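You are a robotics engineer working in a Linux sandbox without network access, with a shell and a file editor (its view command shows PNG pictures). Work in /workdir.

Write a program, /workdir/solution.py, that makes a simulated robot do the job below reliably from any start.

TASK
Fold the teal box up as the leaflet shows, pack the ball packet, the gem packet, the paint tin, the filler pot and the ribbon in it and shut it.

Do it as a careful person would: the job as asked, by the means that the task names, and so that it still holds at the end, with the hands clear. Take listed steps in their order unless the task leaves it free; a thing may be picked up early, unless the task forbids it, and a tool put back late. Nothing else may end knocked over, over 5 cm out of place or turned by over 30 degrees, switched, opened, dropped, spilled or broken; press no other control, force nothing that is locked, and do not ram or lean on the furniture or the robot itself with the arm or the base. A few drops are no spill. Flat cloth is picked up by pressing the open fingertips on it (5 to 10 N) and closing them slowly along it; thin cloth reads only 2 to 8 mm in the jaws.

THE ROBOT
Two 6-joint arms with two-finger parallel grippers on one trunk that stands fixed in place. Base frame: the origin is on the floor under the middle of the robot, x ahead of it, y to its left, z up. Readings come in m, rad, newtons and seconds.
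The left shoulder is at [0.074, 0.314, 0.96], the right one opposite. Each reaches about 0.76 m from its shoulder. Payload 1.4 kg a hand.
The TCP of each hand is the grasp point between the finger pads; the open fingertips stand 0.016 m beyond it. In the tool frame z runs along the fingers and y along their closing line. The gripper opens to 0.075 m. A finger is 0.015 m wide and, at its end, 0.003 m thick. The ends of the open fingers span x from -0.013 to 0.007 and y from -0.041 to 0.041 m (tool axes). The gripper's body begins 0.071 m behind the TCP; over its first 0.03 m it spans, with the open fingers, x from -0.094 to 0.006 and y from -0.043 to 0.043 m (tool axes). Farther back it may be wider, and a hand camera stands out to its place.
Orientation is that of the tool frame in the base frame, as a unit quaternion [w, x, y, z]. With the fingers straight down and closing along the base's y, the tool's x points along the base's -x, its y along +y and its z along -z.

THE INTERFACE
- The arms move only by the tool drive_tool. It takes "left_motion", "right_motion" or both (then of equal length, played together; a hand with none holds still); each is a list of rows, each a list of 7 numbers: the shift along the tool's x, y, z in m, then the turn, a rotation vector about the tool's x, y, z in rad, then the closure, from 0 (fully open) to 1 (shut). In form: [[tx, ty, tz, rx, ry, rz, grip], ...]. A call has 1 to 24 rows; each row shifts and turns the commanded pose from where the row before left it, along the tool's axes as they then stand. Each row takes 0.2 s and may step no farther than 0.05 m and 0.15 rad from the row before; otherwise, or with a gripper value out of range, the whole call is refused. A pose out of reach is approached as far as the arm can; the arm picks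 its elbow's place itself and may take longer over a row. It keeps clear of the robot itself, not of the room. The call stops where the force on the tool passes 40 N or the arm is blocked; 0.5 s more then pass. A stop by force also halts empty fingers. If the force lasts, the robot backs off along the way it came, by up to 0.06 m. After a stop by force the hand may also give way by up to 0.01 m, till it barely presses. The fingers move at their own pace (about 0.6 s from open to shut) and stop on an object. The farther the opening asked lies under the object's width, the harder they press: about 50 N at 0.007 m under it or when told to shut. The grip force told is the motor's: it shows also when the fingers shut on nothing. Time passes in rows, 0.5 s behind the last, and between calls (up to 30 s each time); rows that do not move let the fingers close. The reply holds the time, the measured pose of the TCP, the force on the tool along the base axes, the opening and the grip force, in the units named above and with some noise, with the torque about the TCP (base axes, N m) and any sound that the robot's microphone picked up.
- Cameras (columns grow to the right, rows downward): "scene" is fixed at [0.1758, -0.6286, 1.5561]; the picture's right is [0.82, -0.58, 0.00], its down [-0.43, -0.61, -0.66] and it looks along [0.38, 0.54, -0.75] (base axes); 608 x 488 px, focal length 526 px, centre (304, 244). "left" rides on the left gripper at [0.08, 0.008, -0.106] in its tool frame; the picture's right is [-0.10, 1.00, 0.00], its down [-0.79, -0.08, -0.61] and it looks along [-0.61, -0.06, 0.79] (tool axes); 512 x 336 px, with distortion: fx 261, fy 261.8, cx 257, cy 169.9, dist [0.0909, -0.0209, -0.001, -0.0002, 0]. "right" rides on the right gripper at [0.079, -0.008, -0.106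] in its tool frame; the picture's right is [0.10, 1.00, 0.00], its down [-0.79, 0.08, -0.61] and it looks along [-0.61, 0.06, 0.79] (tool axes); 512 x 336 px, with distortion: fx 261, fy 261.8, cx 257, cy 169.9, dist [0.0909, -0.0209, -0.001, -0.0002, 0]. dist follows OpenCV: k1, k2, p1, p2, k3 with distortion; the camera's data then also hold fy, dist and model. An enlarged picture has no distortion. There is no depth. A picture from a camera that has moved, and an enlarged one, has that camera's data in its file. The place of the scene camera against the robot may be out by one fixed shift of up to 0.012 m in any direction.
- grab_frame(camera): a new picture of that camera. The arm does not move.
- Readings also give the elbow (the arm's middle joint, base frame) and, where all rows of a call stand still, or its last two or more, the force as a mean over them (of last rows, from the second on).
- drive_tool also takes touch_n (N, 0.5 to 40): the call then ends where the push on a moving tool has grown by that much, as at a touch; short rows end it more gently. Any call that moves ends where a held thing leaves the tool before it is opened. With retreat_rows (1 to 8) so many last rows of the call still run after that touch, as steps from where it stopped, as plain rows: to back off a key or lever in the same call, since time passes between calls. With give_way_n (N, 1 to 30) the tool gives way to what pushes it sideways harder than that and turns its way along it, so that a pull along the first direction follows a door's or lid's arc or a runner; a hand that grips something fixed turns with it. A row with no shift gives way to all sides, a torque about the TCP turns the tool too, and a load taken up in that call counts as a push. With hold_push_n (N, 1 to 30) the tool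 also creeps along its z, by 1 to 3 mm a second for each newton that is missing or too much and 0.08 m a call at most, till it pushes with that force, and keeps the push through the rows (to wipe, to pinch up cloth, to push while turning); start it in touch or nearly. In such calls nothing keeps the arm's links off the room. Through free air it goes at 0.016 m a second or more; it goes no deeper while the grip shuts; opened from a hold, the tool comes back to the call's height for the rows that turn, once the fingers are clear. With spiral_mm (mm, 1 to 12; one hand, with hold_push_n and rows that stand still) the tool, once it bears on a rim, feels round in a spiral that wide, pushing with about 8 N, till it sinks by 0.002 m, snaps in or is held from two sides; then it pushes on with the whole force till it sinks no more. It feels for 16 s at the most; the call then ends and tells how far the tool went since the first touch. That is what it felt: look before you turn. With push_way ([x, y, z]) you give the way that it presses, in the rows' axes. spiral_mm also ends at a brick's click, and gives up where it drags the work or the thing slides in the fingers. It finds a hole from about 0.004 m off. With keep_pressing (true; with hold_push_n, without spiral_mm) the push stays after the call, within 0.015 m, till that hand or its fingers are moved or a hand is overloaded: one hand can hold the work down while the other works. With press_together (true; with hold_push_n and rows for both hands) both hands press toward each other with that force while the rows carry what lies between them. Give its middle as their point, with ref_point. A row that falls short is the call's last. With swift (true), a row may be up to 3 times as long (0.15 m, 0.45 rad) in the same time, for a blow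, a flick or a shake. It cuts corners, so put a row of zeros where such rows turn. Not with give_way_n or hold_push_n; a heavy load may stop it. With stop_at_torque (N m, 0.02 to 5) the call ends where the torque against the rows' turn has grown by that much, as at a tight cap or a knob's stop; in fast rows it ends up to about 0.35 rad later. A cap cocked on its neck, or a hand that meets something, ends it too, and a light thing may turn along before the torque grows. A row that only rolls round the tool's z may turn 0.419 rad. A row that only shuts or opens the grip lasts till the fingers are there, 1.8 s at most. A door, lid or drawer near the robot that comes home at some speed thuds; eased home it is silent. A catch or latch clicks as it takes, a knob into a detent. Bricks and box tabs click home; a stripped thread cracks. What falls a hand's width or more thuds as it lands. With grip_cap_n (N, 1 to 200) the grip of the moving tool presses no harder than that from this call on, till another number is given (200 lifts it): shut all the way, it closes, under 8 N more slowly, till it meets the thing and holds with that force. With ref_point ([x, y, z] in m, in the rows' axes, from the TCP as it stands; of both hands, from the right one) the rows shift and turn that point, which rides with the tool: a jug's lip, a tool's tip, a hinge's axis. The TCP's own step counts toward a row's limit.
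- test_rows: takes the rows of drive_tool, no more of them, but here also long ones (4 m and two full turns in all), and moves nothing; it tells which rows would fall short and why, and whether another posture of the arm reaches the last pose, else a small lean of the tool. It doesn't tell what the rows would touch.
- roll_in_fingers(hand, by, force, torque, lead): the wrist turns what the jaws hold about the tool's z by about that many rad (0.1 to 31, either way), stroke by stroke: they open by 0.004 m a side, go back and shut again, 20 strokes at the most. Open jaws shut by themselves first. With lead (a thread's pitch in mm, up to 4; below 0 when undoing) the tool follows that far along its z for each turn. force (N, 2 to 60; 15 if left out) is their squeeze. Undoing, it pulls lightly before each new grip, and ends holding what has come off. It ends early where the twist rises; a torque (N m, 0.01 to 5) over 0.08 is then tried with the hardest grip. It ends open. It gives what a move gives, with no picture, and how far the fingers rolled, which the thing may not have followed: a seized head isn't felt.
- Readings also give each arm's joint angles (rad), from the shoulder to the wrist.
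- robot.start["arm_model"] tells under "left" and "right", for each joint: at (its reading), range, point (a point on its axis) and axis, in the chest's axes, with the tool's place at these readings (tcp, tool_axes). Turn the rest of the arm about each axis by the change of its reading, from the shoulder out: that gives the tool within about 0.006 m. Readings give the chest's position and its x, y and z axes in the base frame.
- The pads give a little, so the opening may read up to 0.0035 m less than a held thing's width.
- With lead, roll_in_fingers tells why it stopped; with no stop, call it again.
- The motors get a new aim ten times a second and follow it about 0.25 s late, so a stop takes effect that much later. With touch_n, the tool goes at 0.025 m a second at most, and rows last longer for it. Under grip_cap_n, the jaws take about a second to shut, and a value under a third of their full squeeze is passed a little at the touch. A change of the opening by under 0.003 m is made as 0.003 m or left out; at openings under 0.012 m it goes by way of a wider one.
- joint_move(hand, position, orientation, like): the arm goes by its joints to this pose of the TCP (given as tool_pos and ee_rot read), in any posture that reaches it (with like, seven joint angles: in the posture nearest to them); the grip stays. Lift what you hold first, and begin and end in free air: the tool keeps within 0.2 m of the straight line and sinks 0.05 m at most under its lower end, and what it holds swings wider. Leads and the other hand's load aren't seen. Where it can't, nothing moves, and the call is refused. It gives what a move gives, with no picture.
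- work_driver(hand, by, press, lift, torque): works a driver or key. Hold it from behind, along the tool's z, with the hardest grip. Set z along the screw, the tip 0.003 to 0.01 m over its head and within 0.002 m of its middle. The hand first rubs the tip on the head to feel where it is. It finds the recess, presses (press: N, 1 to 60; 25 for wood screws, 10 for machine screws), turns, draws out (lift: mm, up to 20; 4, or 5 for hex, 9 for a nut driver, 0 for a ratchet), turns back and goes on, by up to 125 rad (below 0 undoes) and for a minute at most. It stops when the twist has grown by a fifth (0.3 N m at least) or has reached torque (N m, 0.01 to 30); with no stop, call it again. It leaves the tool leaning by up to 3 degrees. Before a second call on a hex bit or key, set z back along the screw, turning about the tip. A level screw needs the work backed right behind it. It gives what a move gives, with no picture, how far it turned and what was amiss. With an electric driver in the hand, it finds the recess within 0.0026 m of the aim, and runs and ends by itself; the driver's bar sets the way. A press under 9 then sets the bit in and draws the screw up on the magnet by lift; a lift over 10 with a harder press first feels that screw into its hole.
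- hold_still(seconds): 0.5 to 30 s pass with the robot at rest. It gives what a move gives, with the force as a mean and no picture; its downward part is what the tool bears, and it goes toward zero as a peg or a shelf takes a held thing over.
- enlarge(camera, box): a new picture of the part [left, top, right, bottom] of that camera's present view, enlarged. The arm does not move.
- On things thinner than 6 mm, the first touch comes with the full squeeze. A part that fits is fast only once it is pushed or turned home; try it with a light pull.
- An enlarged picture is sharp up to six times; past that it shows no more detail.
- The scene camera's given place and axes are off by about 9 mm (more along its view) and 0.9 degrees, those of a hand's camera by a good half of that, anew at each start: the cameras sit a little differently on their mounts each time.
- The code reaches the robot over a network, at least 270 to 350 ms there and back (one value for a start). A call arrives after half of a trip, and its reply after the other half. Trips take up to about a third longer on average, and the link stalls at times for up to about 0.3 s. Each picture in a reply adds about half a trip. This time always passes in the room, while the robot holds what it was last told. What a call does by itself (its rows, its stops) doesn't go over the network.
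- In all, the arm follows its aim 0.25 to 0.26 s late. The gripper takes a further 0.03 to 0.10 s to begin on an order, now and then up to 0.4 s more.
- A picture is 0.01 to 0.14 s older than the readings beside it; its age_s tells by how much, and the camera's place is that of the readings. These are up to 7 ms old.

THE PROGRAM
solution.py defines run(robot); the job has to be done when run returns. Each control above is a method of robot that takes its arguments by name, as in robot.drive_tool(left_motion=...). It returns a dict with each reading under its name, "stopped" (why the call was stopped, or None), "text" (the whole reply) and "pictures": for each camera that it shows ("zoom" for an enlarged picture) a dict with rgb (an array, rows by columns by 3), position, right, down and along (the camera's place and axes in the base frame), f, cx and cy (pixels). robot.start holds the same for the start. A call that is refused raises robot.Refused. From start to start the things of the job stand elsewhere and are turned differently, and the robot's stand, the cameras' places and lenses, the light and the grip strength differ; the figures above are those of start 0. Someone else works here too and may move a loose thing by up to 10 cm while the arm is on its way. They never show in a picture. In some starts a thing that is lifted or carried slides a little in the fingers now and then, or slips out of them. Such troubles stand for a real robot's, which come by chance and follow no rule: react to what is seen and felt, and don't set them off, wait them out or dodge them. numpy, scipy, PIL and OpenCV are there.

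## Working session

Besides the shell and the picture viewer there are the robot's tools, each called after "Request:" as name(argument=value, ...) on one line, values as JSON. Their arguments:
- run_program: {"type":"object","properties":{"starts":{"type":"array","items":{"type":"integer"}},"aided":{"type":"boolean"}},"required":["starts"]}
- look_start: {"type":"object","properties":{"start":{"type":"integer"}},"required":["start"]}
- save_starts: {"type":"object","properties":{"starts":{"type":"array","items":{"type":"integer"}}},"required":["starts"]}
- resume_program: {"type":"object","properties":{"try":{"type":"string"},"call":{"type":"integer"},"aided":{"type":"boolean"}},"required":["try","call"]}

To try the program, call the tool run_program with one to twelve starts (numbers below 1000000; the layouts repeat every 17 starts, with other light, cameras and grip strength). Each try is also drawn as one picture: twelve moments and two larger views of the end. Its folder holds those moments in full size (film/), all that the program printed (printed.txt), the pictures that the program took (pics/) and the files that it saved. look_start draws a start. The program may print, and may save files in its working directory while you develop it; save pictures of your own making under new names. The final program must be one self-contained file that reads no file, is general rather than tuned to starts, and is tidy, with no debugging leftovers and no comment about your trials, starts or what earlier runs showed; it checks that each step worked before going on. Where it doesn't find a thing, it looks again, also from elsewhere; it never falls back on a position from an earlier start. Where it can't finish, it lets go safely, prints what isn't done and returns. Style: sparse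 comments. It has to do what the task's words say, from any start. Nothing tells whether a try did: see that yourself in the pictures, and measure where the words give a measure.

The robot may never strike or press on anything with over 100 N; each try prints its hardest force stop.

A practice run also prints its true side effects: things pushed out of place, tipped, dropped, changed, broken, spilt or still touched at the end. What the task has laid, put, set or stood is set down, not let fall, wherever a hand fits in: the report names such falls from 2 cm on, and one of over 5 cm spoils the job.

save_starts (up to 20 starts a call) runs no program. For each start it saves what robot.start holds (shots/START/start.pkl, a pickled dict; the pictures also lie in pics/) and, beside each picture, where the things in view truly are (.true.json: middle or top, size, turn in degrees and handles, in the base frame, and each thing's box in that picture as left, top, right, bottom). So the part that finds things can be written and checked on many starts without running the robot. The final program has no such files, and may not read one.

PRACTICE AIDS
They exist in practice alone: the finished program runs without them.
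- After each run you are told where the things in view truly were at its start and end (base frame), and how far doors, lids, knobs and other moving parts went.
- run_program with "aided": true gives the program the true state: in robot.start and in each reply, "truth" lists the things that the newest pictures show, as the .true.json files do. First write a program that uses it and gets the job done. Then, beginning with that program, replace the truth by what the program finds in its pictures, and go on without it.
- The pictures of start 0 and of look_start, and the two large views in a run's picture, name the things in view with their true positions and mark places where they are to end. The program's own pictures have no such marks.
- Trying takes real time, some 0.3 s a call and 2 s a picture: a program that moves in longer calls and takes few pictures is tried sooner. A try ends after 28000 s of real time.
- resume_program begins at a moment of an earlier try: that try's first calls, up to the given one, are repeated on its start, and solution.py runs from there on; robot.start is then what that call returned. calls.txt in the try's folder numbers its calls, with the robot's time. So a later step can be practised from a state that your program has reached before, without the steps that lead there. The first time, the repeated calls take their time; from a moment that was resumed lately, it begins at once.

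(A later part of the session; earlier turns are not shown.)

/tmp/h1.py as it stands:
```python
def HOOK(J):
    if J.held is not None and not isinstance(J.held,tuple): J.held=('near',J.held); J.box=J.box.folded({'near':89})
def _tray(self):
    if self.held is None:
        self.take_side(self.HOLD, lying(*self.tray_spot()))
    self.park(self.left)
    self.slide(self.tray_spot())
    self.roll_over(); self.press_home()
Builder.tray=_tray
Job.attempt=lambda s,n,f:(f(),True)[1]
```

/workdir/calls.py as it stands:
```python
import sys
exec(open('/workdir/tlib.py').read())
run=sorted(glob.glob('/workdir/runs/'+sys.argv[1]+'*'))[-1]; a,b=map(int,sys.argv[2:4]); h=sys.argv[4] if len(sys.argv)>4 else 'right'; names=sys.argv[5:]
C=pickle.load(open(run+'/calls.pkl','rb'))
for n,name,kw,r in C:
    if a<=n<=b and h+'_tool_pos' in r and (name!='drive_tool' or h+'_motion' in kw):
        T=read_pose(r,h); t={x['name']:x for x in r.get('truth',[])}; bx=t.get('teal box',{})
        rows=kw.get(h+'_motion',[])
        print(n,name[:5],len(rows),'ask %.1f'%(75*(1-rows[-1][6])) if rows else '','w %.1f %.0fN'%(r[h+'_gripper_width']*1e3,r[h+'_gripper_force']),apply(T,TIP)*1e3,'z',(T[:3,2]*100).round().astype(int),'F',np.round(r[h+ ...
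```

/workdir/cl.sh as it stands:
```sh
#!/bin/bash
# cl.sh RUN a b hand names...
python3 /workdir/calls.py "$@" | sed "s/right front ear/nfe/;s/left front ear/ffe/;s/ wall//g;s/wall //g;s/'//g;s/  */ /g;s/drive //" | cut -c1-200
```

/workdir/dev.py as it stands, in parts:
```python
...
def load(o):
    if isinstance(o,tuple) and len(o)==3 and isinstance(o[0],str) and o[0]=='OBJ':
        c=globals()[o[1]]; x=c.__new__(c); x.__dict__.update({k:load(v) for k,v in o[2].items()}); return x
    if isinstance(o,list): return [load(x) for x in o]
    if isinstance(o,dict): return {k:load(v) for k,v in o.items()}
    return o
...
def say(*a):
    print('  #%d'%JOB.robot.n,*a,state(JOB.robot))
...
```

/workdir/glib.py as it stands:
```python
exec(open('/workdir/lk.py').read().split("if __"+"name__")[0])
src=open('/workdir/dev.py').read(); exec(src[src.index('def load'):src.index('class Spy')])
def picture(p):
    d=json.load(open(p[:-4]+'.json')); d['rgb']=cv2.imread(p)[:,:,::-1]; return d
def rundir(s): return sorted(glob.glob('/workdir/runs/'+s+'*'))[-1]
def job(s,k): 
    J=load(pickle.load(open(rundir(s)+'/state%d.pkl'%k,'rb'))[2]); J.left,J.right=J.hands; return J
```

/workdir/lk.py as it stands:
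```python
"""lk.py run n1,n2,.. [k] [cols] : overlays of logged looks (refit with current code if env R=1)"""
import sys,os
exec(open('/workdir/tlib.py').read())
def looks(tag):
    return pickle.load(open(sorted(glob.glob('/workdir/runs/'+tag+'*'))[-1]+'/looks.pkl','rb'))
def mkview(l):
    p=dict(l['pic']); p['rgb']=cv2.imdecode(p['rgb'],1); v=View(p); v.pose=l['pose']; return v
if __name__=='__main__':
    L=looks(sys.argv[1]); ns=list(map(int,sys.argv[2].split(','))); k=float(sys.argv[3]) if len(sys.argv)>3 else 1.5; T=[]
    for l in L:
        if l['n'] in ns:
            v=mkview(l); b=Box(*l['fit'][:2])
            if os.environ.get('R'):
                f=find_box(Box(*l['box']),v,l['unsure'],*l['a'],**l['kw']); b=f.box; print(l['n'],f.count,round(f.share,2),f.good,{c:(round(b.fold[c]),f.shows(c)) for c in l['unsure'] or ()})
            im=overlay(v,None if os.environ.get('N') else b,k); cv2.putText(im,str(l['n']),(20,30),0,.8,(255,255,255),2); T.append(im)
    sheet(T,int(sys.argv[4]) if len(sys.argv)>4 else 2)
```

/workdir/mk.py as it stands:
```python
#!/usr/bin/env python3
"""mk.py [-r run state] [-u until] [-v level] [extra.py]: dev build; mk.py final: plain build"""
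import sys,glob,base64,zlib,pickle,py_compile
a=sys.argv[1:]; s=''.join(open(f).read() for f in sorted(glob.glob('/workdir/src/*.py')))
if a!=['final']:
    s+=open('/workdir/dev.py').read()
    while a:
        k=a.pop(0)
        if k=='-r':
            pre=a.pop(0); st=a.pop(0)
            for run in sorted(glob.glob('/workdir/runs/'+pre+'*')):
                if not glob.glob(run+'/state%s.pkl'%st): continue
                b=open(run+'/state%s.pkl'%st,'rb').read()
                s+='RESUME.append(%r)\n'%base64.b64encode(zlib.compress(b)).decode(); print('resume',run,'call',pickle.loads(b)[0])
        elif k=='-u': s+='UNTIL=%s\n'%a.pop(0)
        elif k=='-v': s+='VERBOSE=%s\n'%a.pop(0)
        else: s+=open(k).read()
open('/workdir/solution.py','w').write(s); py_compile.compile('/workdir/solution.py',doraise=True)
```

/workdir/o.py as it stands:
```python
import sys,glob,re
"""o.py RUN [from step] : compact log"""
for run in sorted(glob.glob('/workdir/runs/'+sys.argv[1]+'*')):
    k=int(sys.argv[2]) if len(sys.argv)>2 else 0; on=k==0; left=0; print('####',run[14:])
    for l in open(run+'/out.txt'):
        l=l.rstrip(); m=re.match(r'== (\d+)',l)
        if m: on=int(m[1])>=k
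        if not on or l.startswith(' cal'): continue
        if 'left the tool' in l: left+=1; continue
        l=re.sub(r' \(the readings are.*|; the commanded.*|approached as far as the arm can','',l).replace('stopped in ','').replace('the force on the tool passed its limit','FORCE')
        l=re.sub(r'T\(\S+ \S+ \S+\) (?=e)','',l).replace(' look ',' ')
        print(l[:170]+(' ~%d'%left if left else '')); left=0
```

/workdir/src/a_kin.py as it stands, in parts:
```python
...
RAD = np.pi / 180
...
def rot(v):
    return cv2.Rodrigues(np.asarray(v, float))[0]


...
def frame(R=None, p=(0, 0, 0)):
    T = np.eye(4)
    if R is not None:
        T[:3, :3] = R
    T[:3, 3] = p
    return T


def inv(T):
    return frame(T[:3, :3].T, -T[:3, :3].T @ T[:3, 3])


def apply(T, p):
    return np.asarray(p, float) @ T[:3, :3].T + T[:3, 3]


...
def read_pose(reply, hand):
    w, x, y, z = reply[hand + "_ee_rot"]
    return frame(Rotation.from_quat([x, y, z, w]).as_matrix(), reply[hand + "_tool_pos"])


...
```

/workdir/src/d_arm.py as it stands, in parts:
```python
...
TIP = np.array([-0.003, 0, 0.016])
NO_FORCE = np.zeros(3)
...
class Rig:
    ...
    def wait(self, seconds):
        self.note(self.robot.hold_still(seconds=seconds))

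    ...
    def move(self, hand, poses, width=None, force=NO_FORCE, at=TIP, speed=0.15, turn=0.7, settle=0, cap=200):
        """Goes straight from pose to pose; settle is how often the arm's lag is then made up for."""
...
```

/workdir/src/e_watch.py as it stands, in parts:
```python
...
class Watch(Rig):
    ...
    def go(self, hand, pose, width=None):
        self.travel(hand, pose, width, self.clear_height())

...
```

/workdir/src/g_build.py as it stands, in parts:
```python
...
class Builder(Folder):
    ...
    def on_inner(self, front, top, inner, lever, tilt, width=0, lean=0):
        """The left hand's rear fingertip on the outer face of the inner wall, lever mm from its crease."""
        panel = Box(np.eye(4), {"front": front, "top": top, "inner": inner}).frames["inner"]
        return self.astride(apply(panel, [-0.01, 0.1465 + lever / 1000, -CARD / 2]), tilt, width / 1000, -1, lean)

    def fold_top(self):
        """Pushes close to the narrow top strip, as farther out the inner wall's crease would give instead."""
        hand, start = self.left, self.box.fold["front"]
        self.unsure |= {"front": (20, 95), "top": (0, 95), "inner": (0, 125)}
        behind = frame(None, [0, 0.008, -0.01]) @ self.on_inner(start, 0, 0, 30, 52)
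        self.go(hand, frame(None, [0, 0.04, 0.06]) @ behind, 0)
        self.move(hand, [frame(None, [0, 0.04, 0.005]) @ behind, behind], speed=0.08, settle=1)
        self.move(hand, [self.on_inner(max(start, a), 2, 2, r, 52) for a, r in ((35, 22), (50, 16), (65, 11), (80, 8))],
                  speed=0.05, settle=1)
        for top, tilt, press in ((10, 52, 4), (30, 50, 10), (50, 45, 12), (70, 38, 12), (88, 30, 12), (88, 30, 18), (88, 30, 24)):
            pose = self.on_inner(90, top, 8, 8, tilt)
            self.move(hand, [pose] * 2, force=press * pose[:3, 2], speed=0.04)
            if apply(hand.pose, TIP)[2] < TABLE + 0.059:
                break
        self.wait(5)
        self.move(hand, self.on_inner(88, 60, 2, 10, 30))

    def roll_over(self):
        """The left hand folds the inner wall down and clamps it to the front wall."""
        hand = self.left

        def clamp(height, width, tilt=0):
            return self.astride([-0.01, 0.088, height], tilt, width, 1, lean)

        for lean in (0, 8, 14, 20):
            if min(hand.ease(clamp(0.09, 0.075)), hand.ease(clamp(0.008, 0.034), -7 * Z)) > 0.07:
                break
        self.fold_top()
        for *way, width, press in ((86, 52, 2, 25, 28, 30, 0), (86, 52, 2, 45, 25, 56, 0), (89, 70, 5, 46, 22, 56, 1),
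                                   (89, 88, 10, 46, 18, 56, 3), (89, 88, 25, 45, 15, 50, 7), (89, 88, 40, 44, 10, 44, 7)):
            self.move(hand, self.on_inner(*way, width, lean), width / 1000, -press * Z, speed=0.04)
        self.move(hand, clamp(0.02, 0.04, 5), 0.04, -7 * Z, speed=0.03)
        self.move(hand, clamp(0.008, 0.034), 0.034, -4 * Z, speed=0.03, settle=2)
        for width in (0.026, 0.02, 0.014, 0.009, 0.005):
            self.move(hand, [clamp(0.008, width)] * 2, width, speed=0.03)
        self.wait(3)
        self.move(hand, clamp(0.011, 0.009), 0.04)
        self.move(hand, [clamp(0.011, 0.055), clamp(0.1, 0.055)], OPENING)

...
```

```bash
cd /workdir; cat > /tmp/p.py <<'E'
exec(open('/workdir/glib.py').read())
for run in sorted(glob.glob('/workdir/runs/05[5-8]*')):
    if not os.path.exists(run+'/state4.pkl'): continue
    J=job(run[14:],4); C=pickle.load(open(run+'/calls.pkl','rb')); h=J.left
    out=[]
    for n,name,kw,r in C:
        if name=='drive_tool' and 'left_motion' in kw:
            T=read_pose(r,'left'); tip=apply(T,TIP)
            if tip[2]<.752 and r['left_ft_force'][2]>6:
                h.read=T; h.force=-12*Z if abs(T[1,2])>.5 else NO_FORCE; h.at=TIP
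                out.append('#%d tilt%.0f read %.1f model %.1f'%(n,np.degrees(np.arccos(-T[2,2])),tip[2]*1e3-740,apply(h.pose,TIP)[2]*1e3-740))
    print(run[14:],'cam',h.errors[9:12]*1e3,out[:9])
E
python3 /tmp/p.py
```

```text
057_start7 cam [-5.1  2.  -2.2] []
058_start12 cam [ 3.  -0.1  5.1] ['#196 tilt42 read 3.9 model 6.2', '#247 tilt42 read 2.8 model 4.9', '#320 tilt1 read 2.6 model 3.4']
058_start3 cam [-0.8 -0.6  6.3] ['#213 tilt40 read 1.0 model 5.5', '#381 tilt11 read 4.3 model 5.5']
058_start5 cam [-0.6 -0.8  1.1] ['#173 tilt40 read -2.3 model 5.4', '#224 tilt40 read -1.5 model 5.2']
```

```bash
cd /workdir; python3 - <<'E'
s=open('/workdir/src/g_build.py').read()
a=s.index('    def fold_top'); b=s.index('    def roll_over')
s=s[:a]+'''    def fold_top(self):
        """Pushes close to the narrow top strip, as farther out the inner wall's crease would give instead."""
        hand, start = self.left, self.box.fold["front"]
        self.unsure |= {"front": (20, 95), "top": (0, 95), "inner": (0, 125)}
        behind = frame(None, [0, 0.008, -0.01]) @ self.on_inner(start, 0, 0, 30, 52)
        self.go(hand, frame(None, [0, 0.04, 0.06]) @ behind, 0)
        self.move(hand, [frame(None, [0, 0.04, 0.005]) @ behind, behind], speed=0.08, settle=1)
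        self.move(hand, [self.on_inner(max(start, a), 2, 2, r, 52) for a, r in ((35, 22), (50, 16), (65, 12), (85, 10))],
                  speed=0.05, settle=1)
        self.move(self.right, self.right.want, force=4 * Y - 15 * Z)
        pose = self.on_inner(90, 5, 2, 10, 60)
        self.move(hand, pose, force=-4 * Y)
        touch, top = apply(hand.pose, TIP)[1] - apply(pose, TIP)[1] - self.right.pose[1, 3], 5
        for press in (8, 11, 14, 16, 18, 18, 20, 20, 22, 24):
            shift = Y * (touch + self.right.pose[1, 3])
            pose = frame(None, shift) @ self.on_inner(90, top + 10, 5, 9, np.clip(85 - top, 30, 60))
            self.move(hand, pose, force=press * rot(X * (top - 5) * RAD) @ -Y, speed=0.04)
            _, y, z = apply(inv(self.box.pose), apply(hand.pose, TIP) - Y * (touch + self.right.pose[1, 3]))
            top = np.arctan2(0.0875 - y, z - 0.055) / RAD
            say('top',round(top),y*1e3,z*1e3,touch+self.right.pose[1,3])
            if top > 72:
                break
        self.wait(5)
        self.move(hand, self.on_inner(88, 60, 2, 10, 30))
        self.move(self.right, self.right.want)

'''+s[b:]
open('/workdir/src/g_build.py','w').write(s)
E
./mk.py -r 058 5 -u 6 /tmp/h1.py
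```

```text
resume /workdir/runs/058_start12 call 286
resume /workdir/runs/058_start3 call 352
resume /workdir/runs/058_start5 call 262
```

Request:
resume_program(try="058_start12", call=286, aided=true)

```text
start 12: the program ran to its end; ended at 742 s after 56 calls; force stops 0; side effects: kit box right side is still touched; picture: runs/065_start12/film.png
truly, at the start (base frame, m): teal box middle [0.503, -0.131, 0.741], turned 169.0 degrees; ball packet middle [0.491, 0.269, 0.758], turned 65.0 degrees; teal box inside top [0.503, -0.133, 0.743], turned 169.0 degrees; gem packet middle [0.58, 0.272, 0.757], turned 65.0 degrees; paint tin middle [0.623, 0.165, 0.758], turned 65.0 degrees; filler pot middle [0.656, 0.237, 0.758], turned 65.0 degrees; ribbon middle [0.547, 0.199, 0.757], turned 65.0 degrees; teal box right front ear middle [0.417, -0.001, 0.741], turned to -0.0 degrees (shut 90.0, open 0.0); teal box right side middle [0.397, -0.111, 0.741], turned to -0.0 degrees (shut 90.0, open 0.0); teal box right back ear middle [0.376, -0.222, 0.741], turned to 0.0 degrees (shut 90.0, open 0.0); teal box front wall middle [0.524, -0.02, 0.741], turned to -0.0 degrees (shut 90.0, open 0.0); teal box wall top middle [0.529, 0.01, 0.741], turned to -0.0 degrees (shut 90.0, open 0.0); teal box inner wall middle [0.535, 0.039, 0.741], turned to -0.0 degrees (shut 90.0, open 0.0); teal box back wall middle [0.482, -0.243, 0.741], turned to -0.0 degrees (shut 90.0, open 0.0); teal box right lid wing middle [0.366, -0.334, 0.741], turned to 0.0 degrees (shut 90.0, open 0.0); teal box left front ear middle [0.63, -0.04, 0.741], turned to -0.0 degrees (shut 90.0, open 0.0)
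truly, at the end (base frame, m): teal box middle [0.406, -0.019, 0.742], turned -178.0 degrees; teal box inside top [0.406, -0.021, 0.743], turned -178.0 degrees; gem packet middle [0.58, 0.272, 0.757], turned 65.0 degrees; paint tin middle [0.623, 0.165, 0.758], turned 65.0 degrees; filler pot middle [0.656, 0.237, 0.758], turned 65.0 degrees; ribbon middle [0.547, 0.199, 0.757], turned 65.0 degrees; teal box right side middle [0.324, -0.021, 0.768], turned to 88.5 degrees (shut 90.0, open 0.0); teal box right back ear middle [0.356, -0.105, 0.769], turned to 87.8 degrees (shut 90.0, open 0.0); teal box inner wall middle [0.402, 0.12, 0.779], turned to 79.6 degrees (shut 90.0, open 0.0); teal box left front ear middle [0.461, 0.071, 0.773], turned to 80.9 degrees (shut 90.0, open 0.0); teal box wall top middle [0.402, 0.123, 0.752], turned to 14.2 degrees (shut 90.0, open 0.0); teal box front wall middle [0.403, 0.094, 0.746], turned to 10.3 degrees (shut 90.0, open 0.0); teal box right front ear middle [0.35, 0.067, 0.769], turned to 80.6 degrees (shut 90.0, open 0.0); teal box back wall middle [0.41, -0.132, 0.742], turned to -0.3 degrees (shut 90.0, open 0.0); teal box left back ear middle [0.466, -0.102, 0.773], turned to 87.3 degrees (shut 90.0, open 0.0); teal box left side middle [0.492, -0.016, 0.768], turned to 80.1 degrees (shut 90.0, open 0.0)
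truly, parts that move: teal box right front ear turns from 90 (shut) to 0 (open) degrees: -0 at the start, -0 to 114.3 on the way, 80.6 at the end; teal box right side turns from 90 (shut) to 0 (open) degrees: -0 at the start, -0 to 92 on the way, 88.5 at the end; teal box right back ear turns from 90 (shut) to 0 (open) degrees: 0 at the start, 0 to 87.8 on the way, 87.8 at the end; teal box front wall turns from 90 (shut) to 0 (open) degrees: -0 at the start, -3.4 to 91.4 on the way, 10.3 at the end; teal box wall top turns from 90 (shut) to 0 (open) degrees: -0 at the start, -0 to 37 on the way, 14.2 at the end; teal box inner wall turns from 90 (shut) to 0 (open) degrees: -0 at the start, -0 to 148.5 on the way, 79.6 at the end; teal box back wall turns from 90 (shut) to 0 (open) degrees: -0 at the start, -0.7 to 0.8 on the way, -0.3 at the end; teal box right lid wing turns from 90 (shut) to 0 (open) degrees: 0 at the start, 0 to 0.1 on the way, 0.1 at the end
```

```bash
cd /workdir; r=065; python3 o.py $r | cut -c1-200|grep -v '^  *[~^]\|File'; ./cl.sh $r 296 335 left "front wall" "wall top" "inner wall" "right front ear" "left front ear" | sed 's/\[0\.[0-9]*, \(-0.[0-9]*\), 0.74[0-9]\]/\1/'
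```

```text
#### 065_start12
== 5 the inner wall #286 t=637
  #298 top 23 76.54536183277862 80.68823083863141 -0.007554103120861806 T(0.406 -0.026 0 tilt3) front 91 top 23 inner 11 near 92 nfe 90 nbe 88 far 78 ffe 94
  #299 top 38 70.49642942956521 76.57649494480079 -0.007554103120861806 T(0.406 -0.026 0 tilt3) front 91 top 37 inner 14 near 92 nfe 90 nbe 88 far 78 ffe 96
  #300 top 52 66.13058671309344 71.96247423238455 -0.007655353971720687 T(0.406 -0.026 0 tilt2) front 91 top 35 inner 32 near 92 nfe 114 nbe 88 far 79 ffe 97
  #301 top 75 51.975199197731214 64.19368190038722 -0.007645239456966359 T(0.406 -0.026 0 tilt2) front 91 top 29 inner 61 near 92 nfe 109 nbe 88 far 80 ffe 96
  #322 roll_over T(0.405 -0.022 1) front 47 top 19 inner 56 near 89 nfe 86 nbe 88 far 80 ffe 81
Traceback (most recent call last):
<run_path>.Trouble: the tabs don't click
297 2 ask 0.0 w 0.0 46N [394.2 52.9 823. ] z [ 1 -89 -46] F [1 4 0] -0.025 3 {inner: 6.2, top: 9.7, front: 90.5, nfe: 90.0, ffe: 91.5}
298 2 ask 0.0 w 0.0 46N [393.5 42.8 824.5] z [ 1 -90 -44] F [-4 8 3] -0.026 3 {inner: 11.2, top: 22.6, front: 90.6, nfe: 90.1, ffe: 93.6}
299 2 ask 0.0 w 0.0 46N [393.6 36.6 819.5] z [ 1 -89 -45] F [2 8 4] -0.026 3 {inner: 13.7, top: 37.0, front: 90.6, nfe: 90.2, ffe: 96.5}
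300 2 ask 0.0 w 0.0 46N [395.4 30.8 814.2] z [ 2 -77 -63] F [ 0 10 4] -0.026 2 {inner: 31.5, top: 34.6, front: 91.4, nfe: 114.3, ffe: 97.3}
301 2 ask 0.0 w 0.0 46N [394.6 15.3 805.6] z [ 2 -62 -78] F [-2 5 6] -0.026 2 {inner: 61.1, top: 29.4, front: 91.2, nfe: 109.0, ffe: 95.9}
302 hold_ 0 w 0.0 46N [393. 13. 804.9] z [ 2 -62 -78] F [0 3 5] -0.026 3 {inner: 60.1, top: 32.0, front: 90.8, nfe: 98.0, ffe: 95.6}
303 5 ask 0.0 w 0.0 46N [394.3 32.5 815.3] z [ 2 -56 -83] F [3 0 0] -0.026 3 {inner: 58.3, top: 32.2, front: 75.0, nfe: 98.0, ffe: 86.1}
305 1 ask 30.0 w 30.0 0N [397.4 39.4 820.9] z [ 3 -54 -84] F [ 0 -1 2] -0.025 {inner: 63.8, top: 33.0, front: 57.5, nfe: 87.5, ffe: 81.5}
306 2 ask 56.0 w 55.9 0N [396.3 41.6 825.7] z [ 2 -48 -88] F [-4 3 3] -0.025 {inner: 64.6, top: 31.0, nfe: 86.4, front: 44.4, ffe: 80.9}
307 3 ask 56.0 w 55.9 0N [396.4 26.3 815.9] z [ 3 -43 -90] F [-4 2 5] -0.025 {inner: 75.6, top: 34.7, nfe: 87.1, front: 52.3, ffe: 86.0}
308 3 ask 56.0 w 55.6 0N [397.3 13.3 811.5] z [ 3 -41 -91] F [-3 0 10] -0.025 {inner: 75.9, top: 34.7, front: 66.5, nfe: 88.1, ffe: 107.1}
309 2 ask 50.0 w 49.1 0N [396.6 13.1 801.8] z [ 3 -36 -93] F [-4 3 16] -0.025 {inner: 84.5, top: 34.8, front: 68.6, nfe: 88.2, ffe: 108.8}
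310 1 ask 44.0 w 43.7 0N [396.4 13.7 798.4] z [ 3 -29 -96] F [-4 2 18] -0.025 {inner: 84.4, top: 34.4, front: 69.9, nfe: 88.3, ffe: 109.2}
311 1 ask 40.0 w 39.4 0N [397.2 15.3 795.8] z [ 3 -21 -98] F [-2 0 18] -0.025 {inner: 84.5, top: 34.1, front: 70.6, nfe: 88.3, ffe: 109.6}
312 3 ask 34.0 w 34.0 0N [397. 16. 792.9] z [ 3 -13 -99] F [-4 2 19] -0.025 {inner: 84.6, top: 33.6, front: 71.9, nfe: 88.4, ffe: 110.1}
313 1 ask 34.0 w 34.0 0N [397.9 17.7 791.6] z [ 3 -13 -99] F [-3 -2 25] -0.025 {inner: 84.8, top: 33.6, front: 71.8, nfe: 88.4, ffe: 109.8}
314 1 ask 34.0 w 34.0 0N [397.4 18.6 791.2] z [ 3 -13 -99] F [-2 -2 26] -0.025 {inner: 84.9, top: 33.5, front: 71.7, nfe: 88.4, ffe: 109.2}
315 3 ask 26.0 w 25.7 0N [398.2 22.6 791.7] z [ 3 -13 -99] F [-1 -3 24] -0.025 {inner: 85.4, top: 33.4, front: 71.2, nfe: 88.4, ffe: 108.1}
316 2 ask 20.0 w 19.2 0N [398.2 25.8 791.5] z [ 3 -13 -99] F [ 1 -4 23] -0.025 {inner: 85.7, top: 33.3, front: 71.1, nfe: 88.4, ffe: 107.6}
317 2 ask 14.0 w 13.8 0N [397.8 28.5 791. ] z [ 3 -13 -99] F [-1 -3 22] -0.025 {inner: 85.8, top: 33.2, front: 71.1, nfe: 88.4, ffe: 107.2}
318 2 ask 9.0 w 9.5 0N [398.1 30.8 790.8] z [ 4 -13 -99] F [-2 -4 23] -0.025 {inner: 86.0, top: 33.0, front: 71.2, nfe: 88.4, ffe: 106.9}
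319 2 ask 5.0 w 3.8 0N [398. 33.8 790.4] z [ 3 -14 -99] F [-3 0 22] -0.025 {inner: 86.3, top: 32.8, front: 71.3, nfe: 88.4, ffe: 106.5}
320 hold_ 0 w 3.8 0N [398. 33.7 790.3] z [ 3 -14 -99] F [-2 -1 21] -0.025 {inner: 86.5, top: 32.8, front: 71.3, nfe: 88.4, ffe: 105.7}
321 1 ask 40.0 w 39.2 0N [398.2 18.5 793.6] z [ 4 -18 -98] F [-4 -4 21] -0.025 {inner: 88.3, top: 31.8, front: 69.9, nfe: 88.3, ffe: 103.2}
322 4 ask 75.0 w 75.1 0N [393.6 42.5 818.9] z [ 1 1 -100] F [-3 2 -1] -0.022 {inner: 56.2, top: 18.6, nfe: 86.3, front: 47.1, ffe: 80.9}
323 24 ask 12.0 w 12.4 0N [403.9 81.9 831.7] z [ 1 -85 -52] F [ 6 0 -2] -0.022 {inner: 45.1, top: 14.0, front: 36.4, nfe: 84.9, ffe: 80.9}
324 2 ask 12.0 w 12.4 0N [402.3 86.7 834.4] z [ 2 -87 -49] F [ 2 0 -1] -0.022 {inner: 45.0, top: 13.9, front: 36.9, nfe: 85.0, ffe: 80.9}
325 2 ask 12.0 w 12.4 0N [403.3 71.5 808.8] z [ 2 -88 -47] F [-1 0 4] -0.022 {inner: 81.4, top: 24.6, front: 17.1, nfe: 80.6, ffe: 80.9}
326 1 ask 12.0 w 12.4 0N [403. 71. 803.8] z [ 1 -88 -47] F [-4 1 4] -0.022 {inner: 86.2, front: 13.0, top: 26.0, nfe: 80.6, ffe: 80.9}
327 1 ask 12.0 w 12.4 0N [403.5 71.6 802.3] z [ 1 -88 -47] F [-4 -1 4] -0.022 {inner: 87.2, front: 11.7, top: 26.3, nfe: 80.6, ffe: 80.9}
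328 3 ask 12.0 w 12.4 0N [402.8 59.1 801.6] z [ 1 -88 -48] F [1 1 3] -0.022 {inner: 92.3, front: 18.1, top: 28.0, nfe: 80.6, ffe: 80.9}
329 1 ask 12.0 w 12.4 0N [403.1 58.7 801.1] z [ 1 -88 -48] F [1 1 4] -0.022 {inner: 93.3, front: 18.0, top: 28.0, nfe: 80.6, ffe: 80.9}
330 2 ask 12.0 w 12.4 0N [403.3 57.9 791.5] z [ 1 -88 -47] F [-2 1 4] -0.022 {inner: 104.2, front: 12.1, nfe: 80.6, top: 28.2, ffe: 80.9}
331 5 ask 12.0 w 11.6 0N [396.8 66. 751.3] z [ 3 -81 -59] F [ 4 -5 7] -0.009 1 {front: -3.4, inner: 148.5, nfe: 81.8, top: 25.8, ffe: 87.1}
332 5 ask 12.0 w 12.4 0N [402.5 60.5 780.7] z [ 2 -87 -50] F [ 1 0 -1] -0.018 {inner: 121.0, front: 5.9, nfe: 80.6, ffe: 80.9, top: 23.1}
333 2 ask 12.0 w 12.4 0N [403.5 86.9 812.2] z [ 2 -86 -51] F [ 0 0 -3] -0.018 {inner: 80.2, top: 16.7, front: 10.4, nfe: 80.6, ffe: 80.9}
334 3 ask 12.0 w 12.4 0N [423.3 86. 838.2] z [ 2 -87 -49] F [-4 0 1] -0.018 {inner: 79.6, ffe: 80.9, top: 16.7, front: 10.4, nfe: 80.6}
335 2 ask 12.0 w 12.4 0N [424.7 72.3 804.9] z [ 2 -88 -48] F [0 0 2] -0.018 {inner: 81.1, ffe: 80.9, front: 9.6, top: 16.8, nfe: 80.6}
```

```bash
cd /workdir && ls && wc -l src/*.py
```

```text
__pycache__
calls.py
cl.sh
dev.py
glib.py
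lk.py
mk.py
o.py
o.sh
old
pics
runs
sheet.py
shots
solution.py
src
start0
sub.py
tlib.py
  149 src/a_kin.py
  117 src/b_box.py
  203 src/c_see.py
  242 src/d_arm.py
  165 src/e_watch.py
  208 src/f_fold.py
  234 src/g_build.py
   45 src/i_run.py
 1363 total
```

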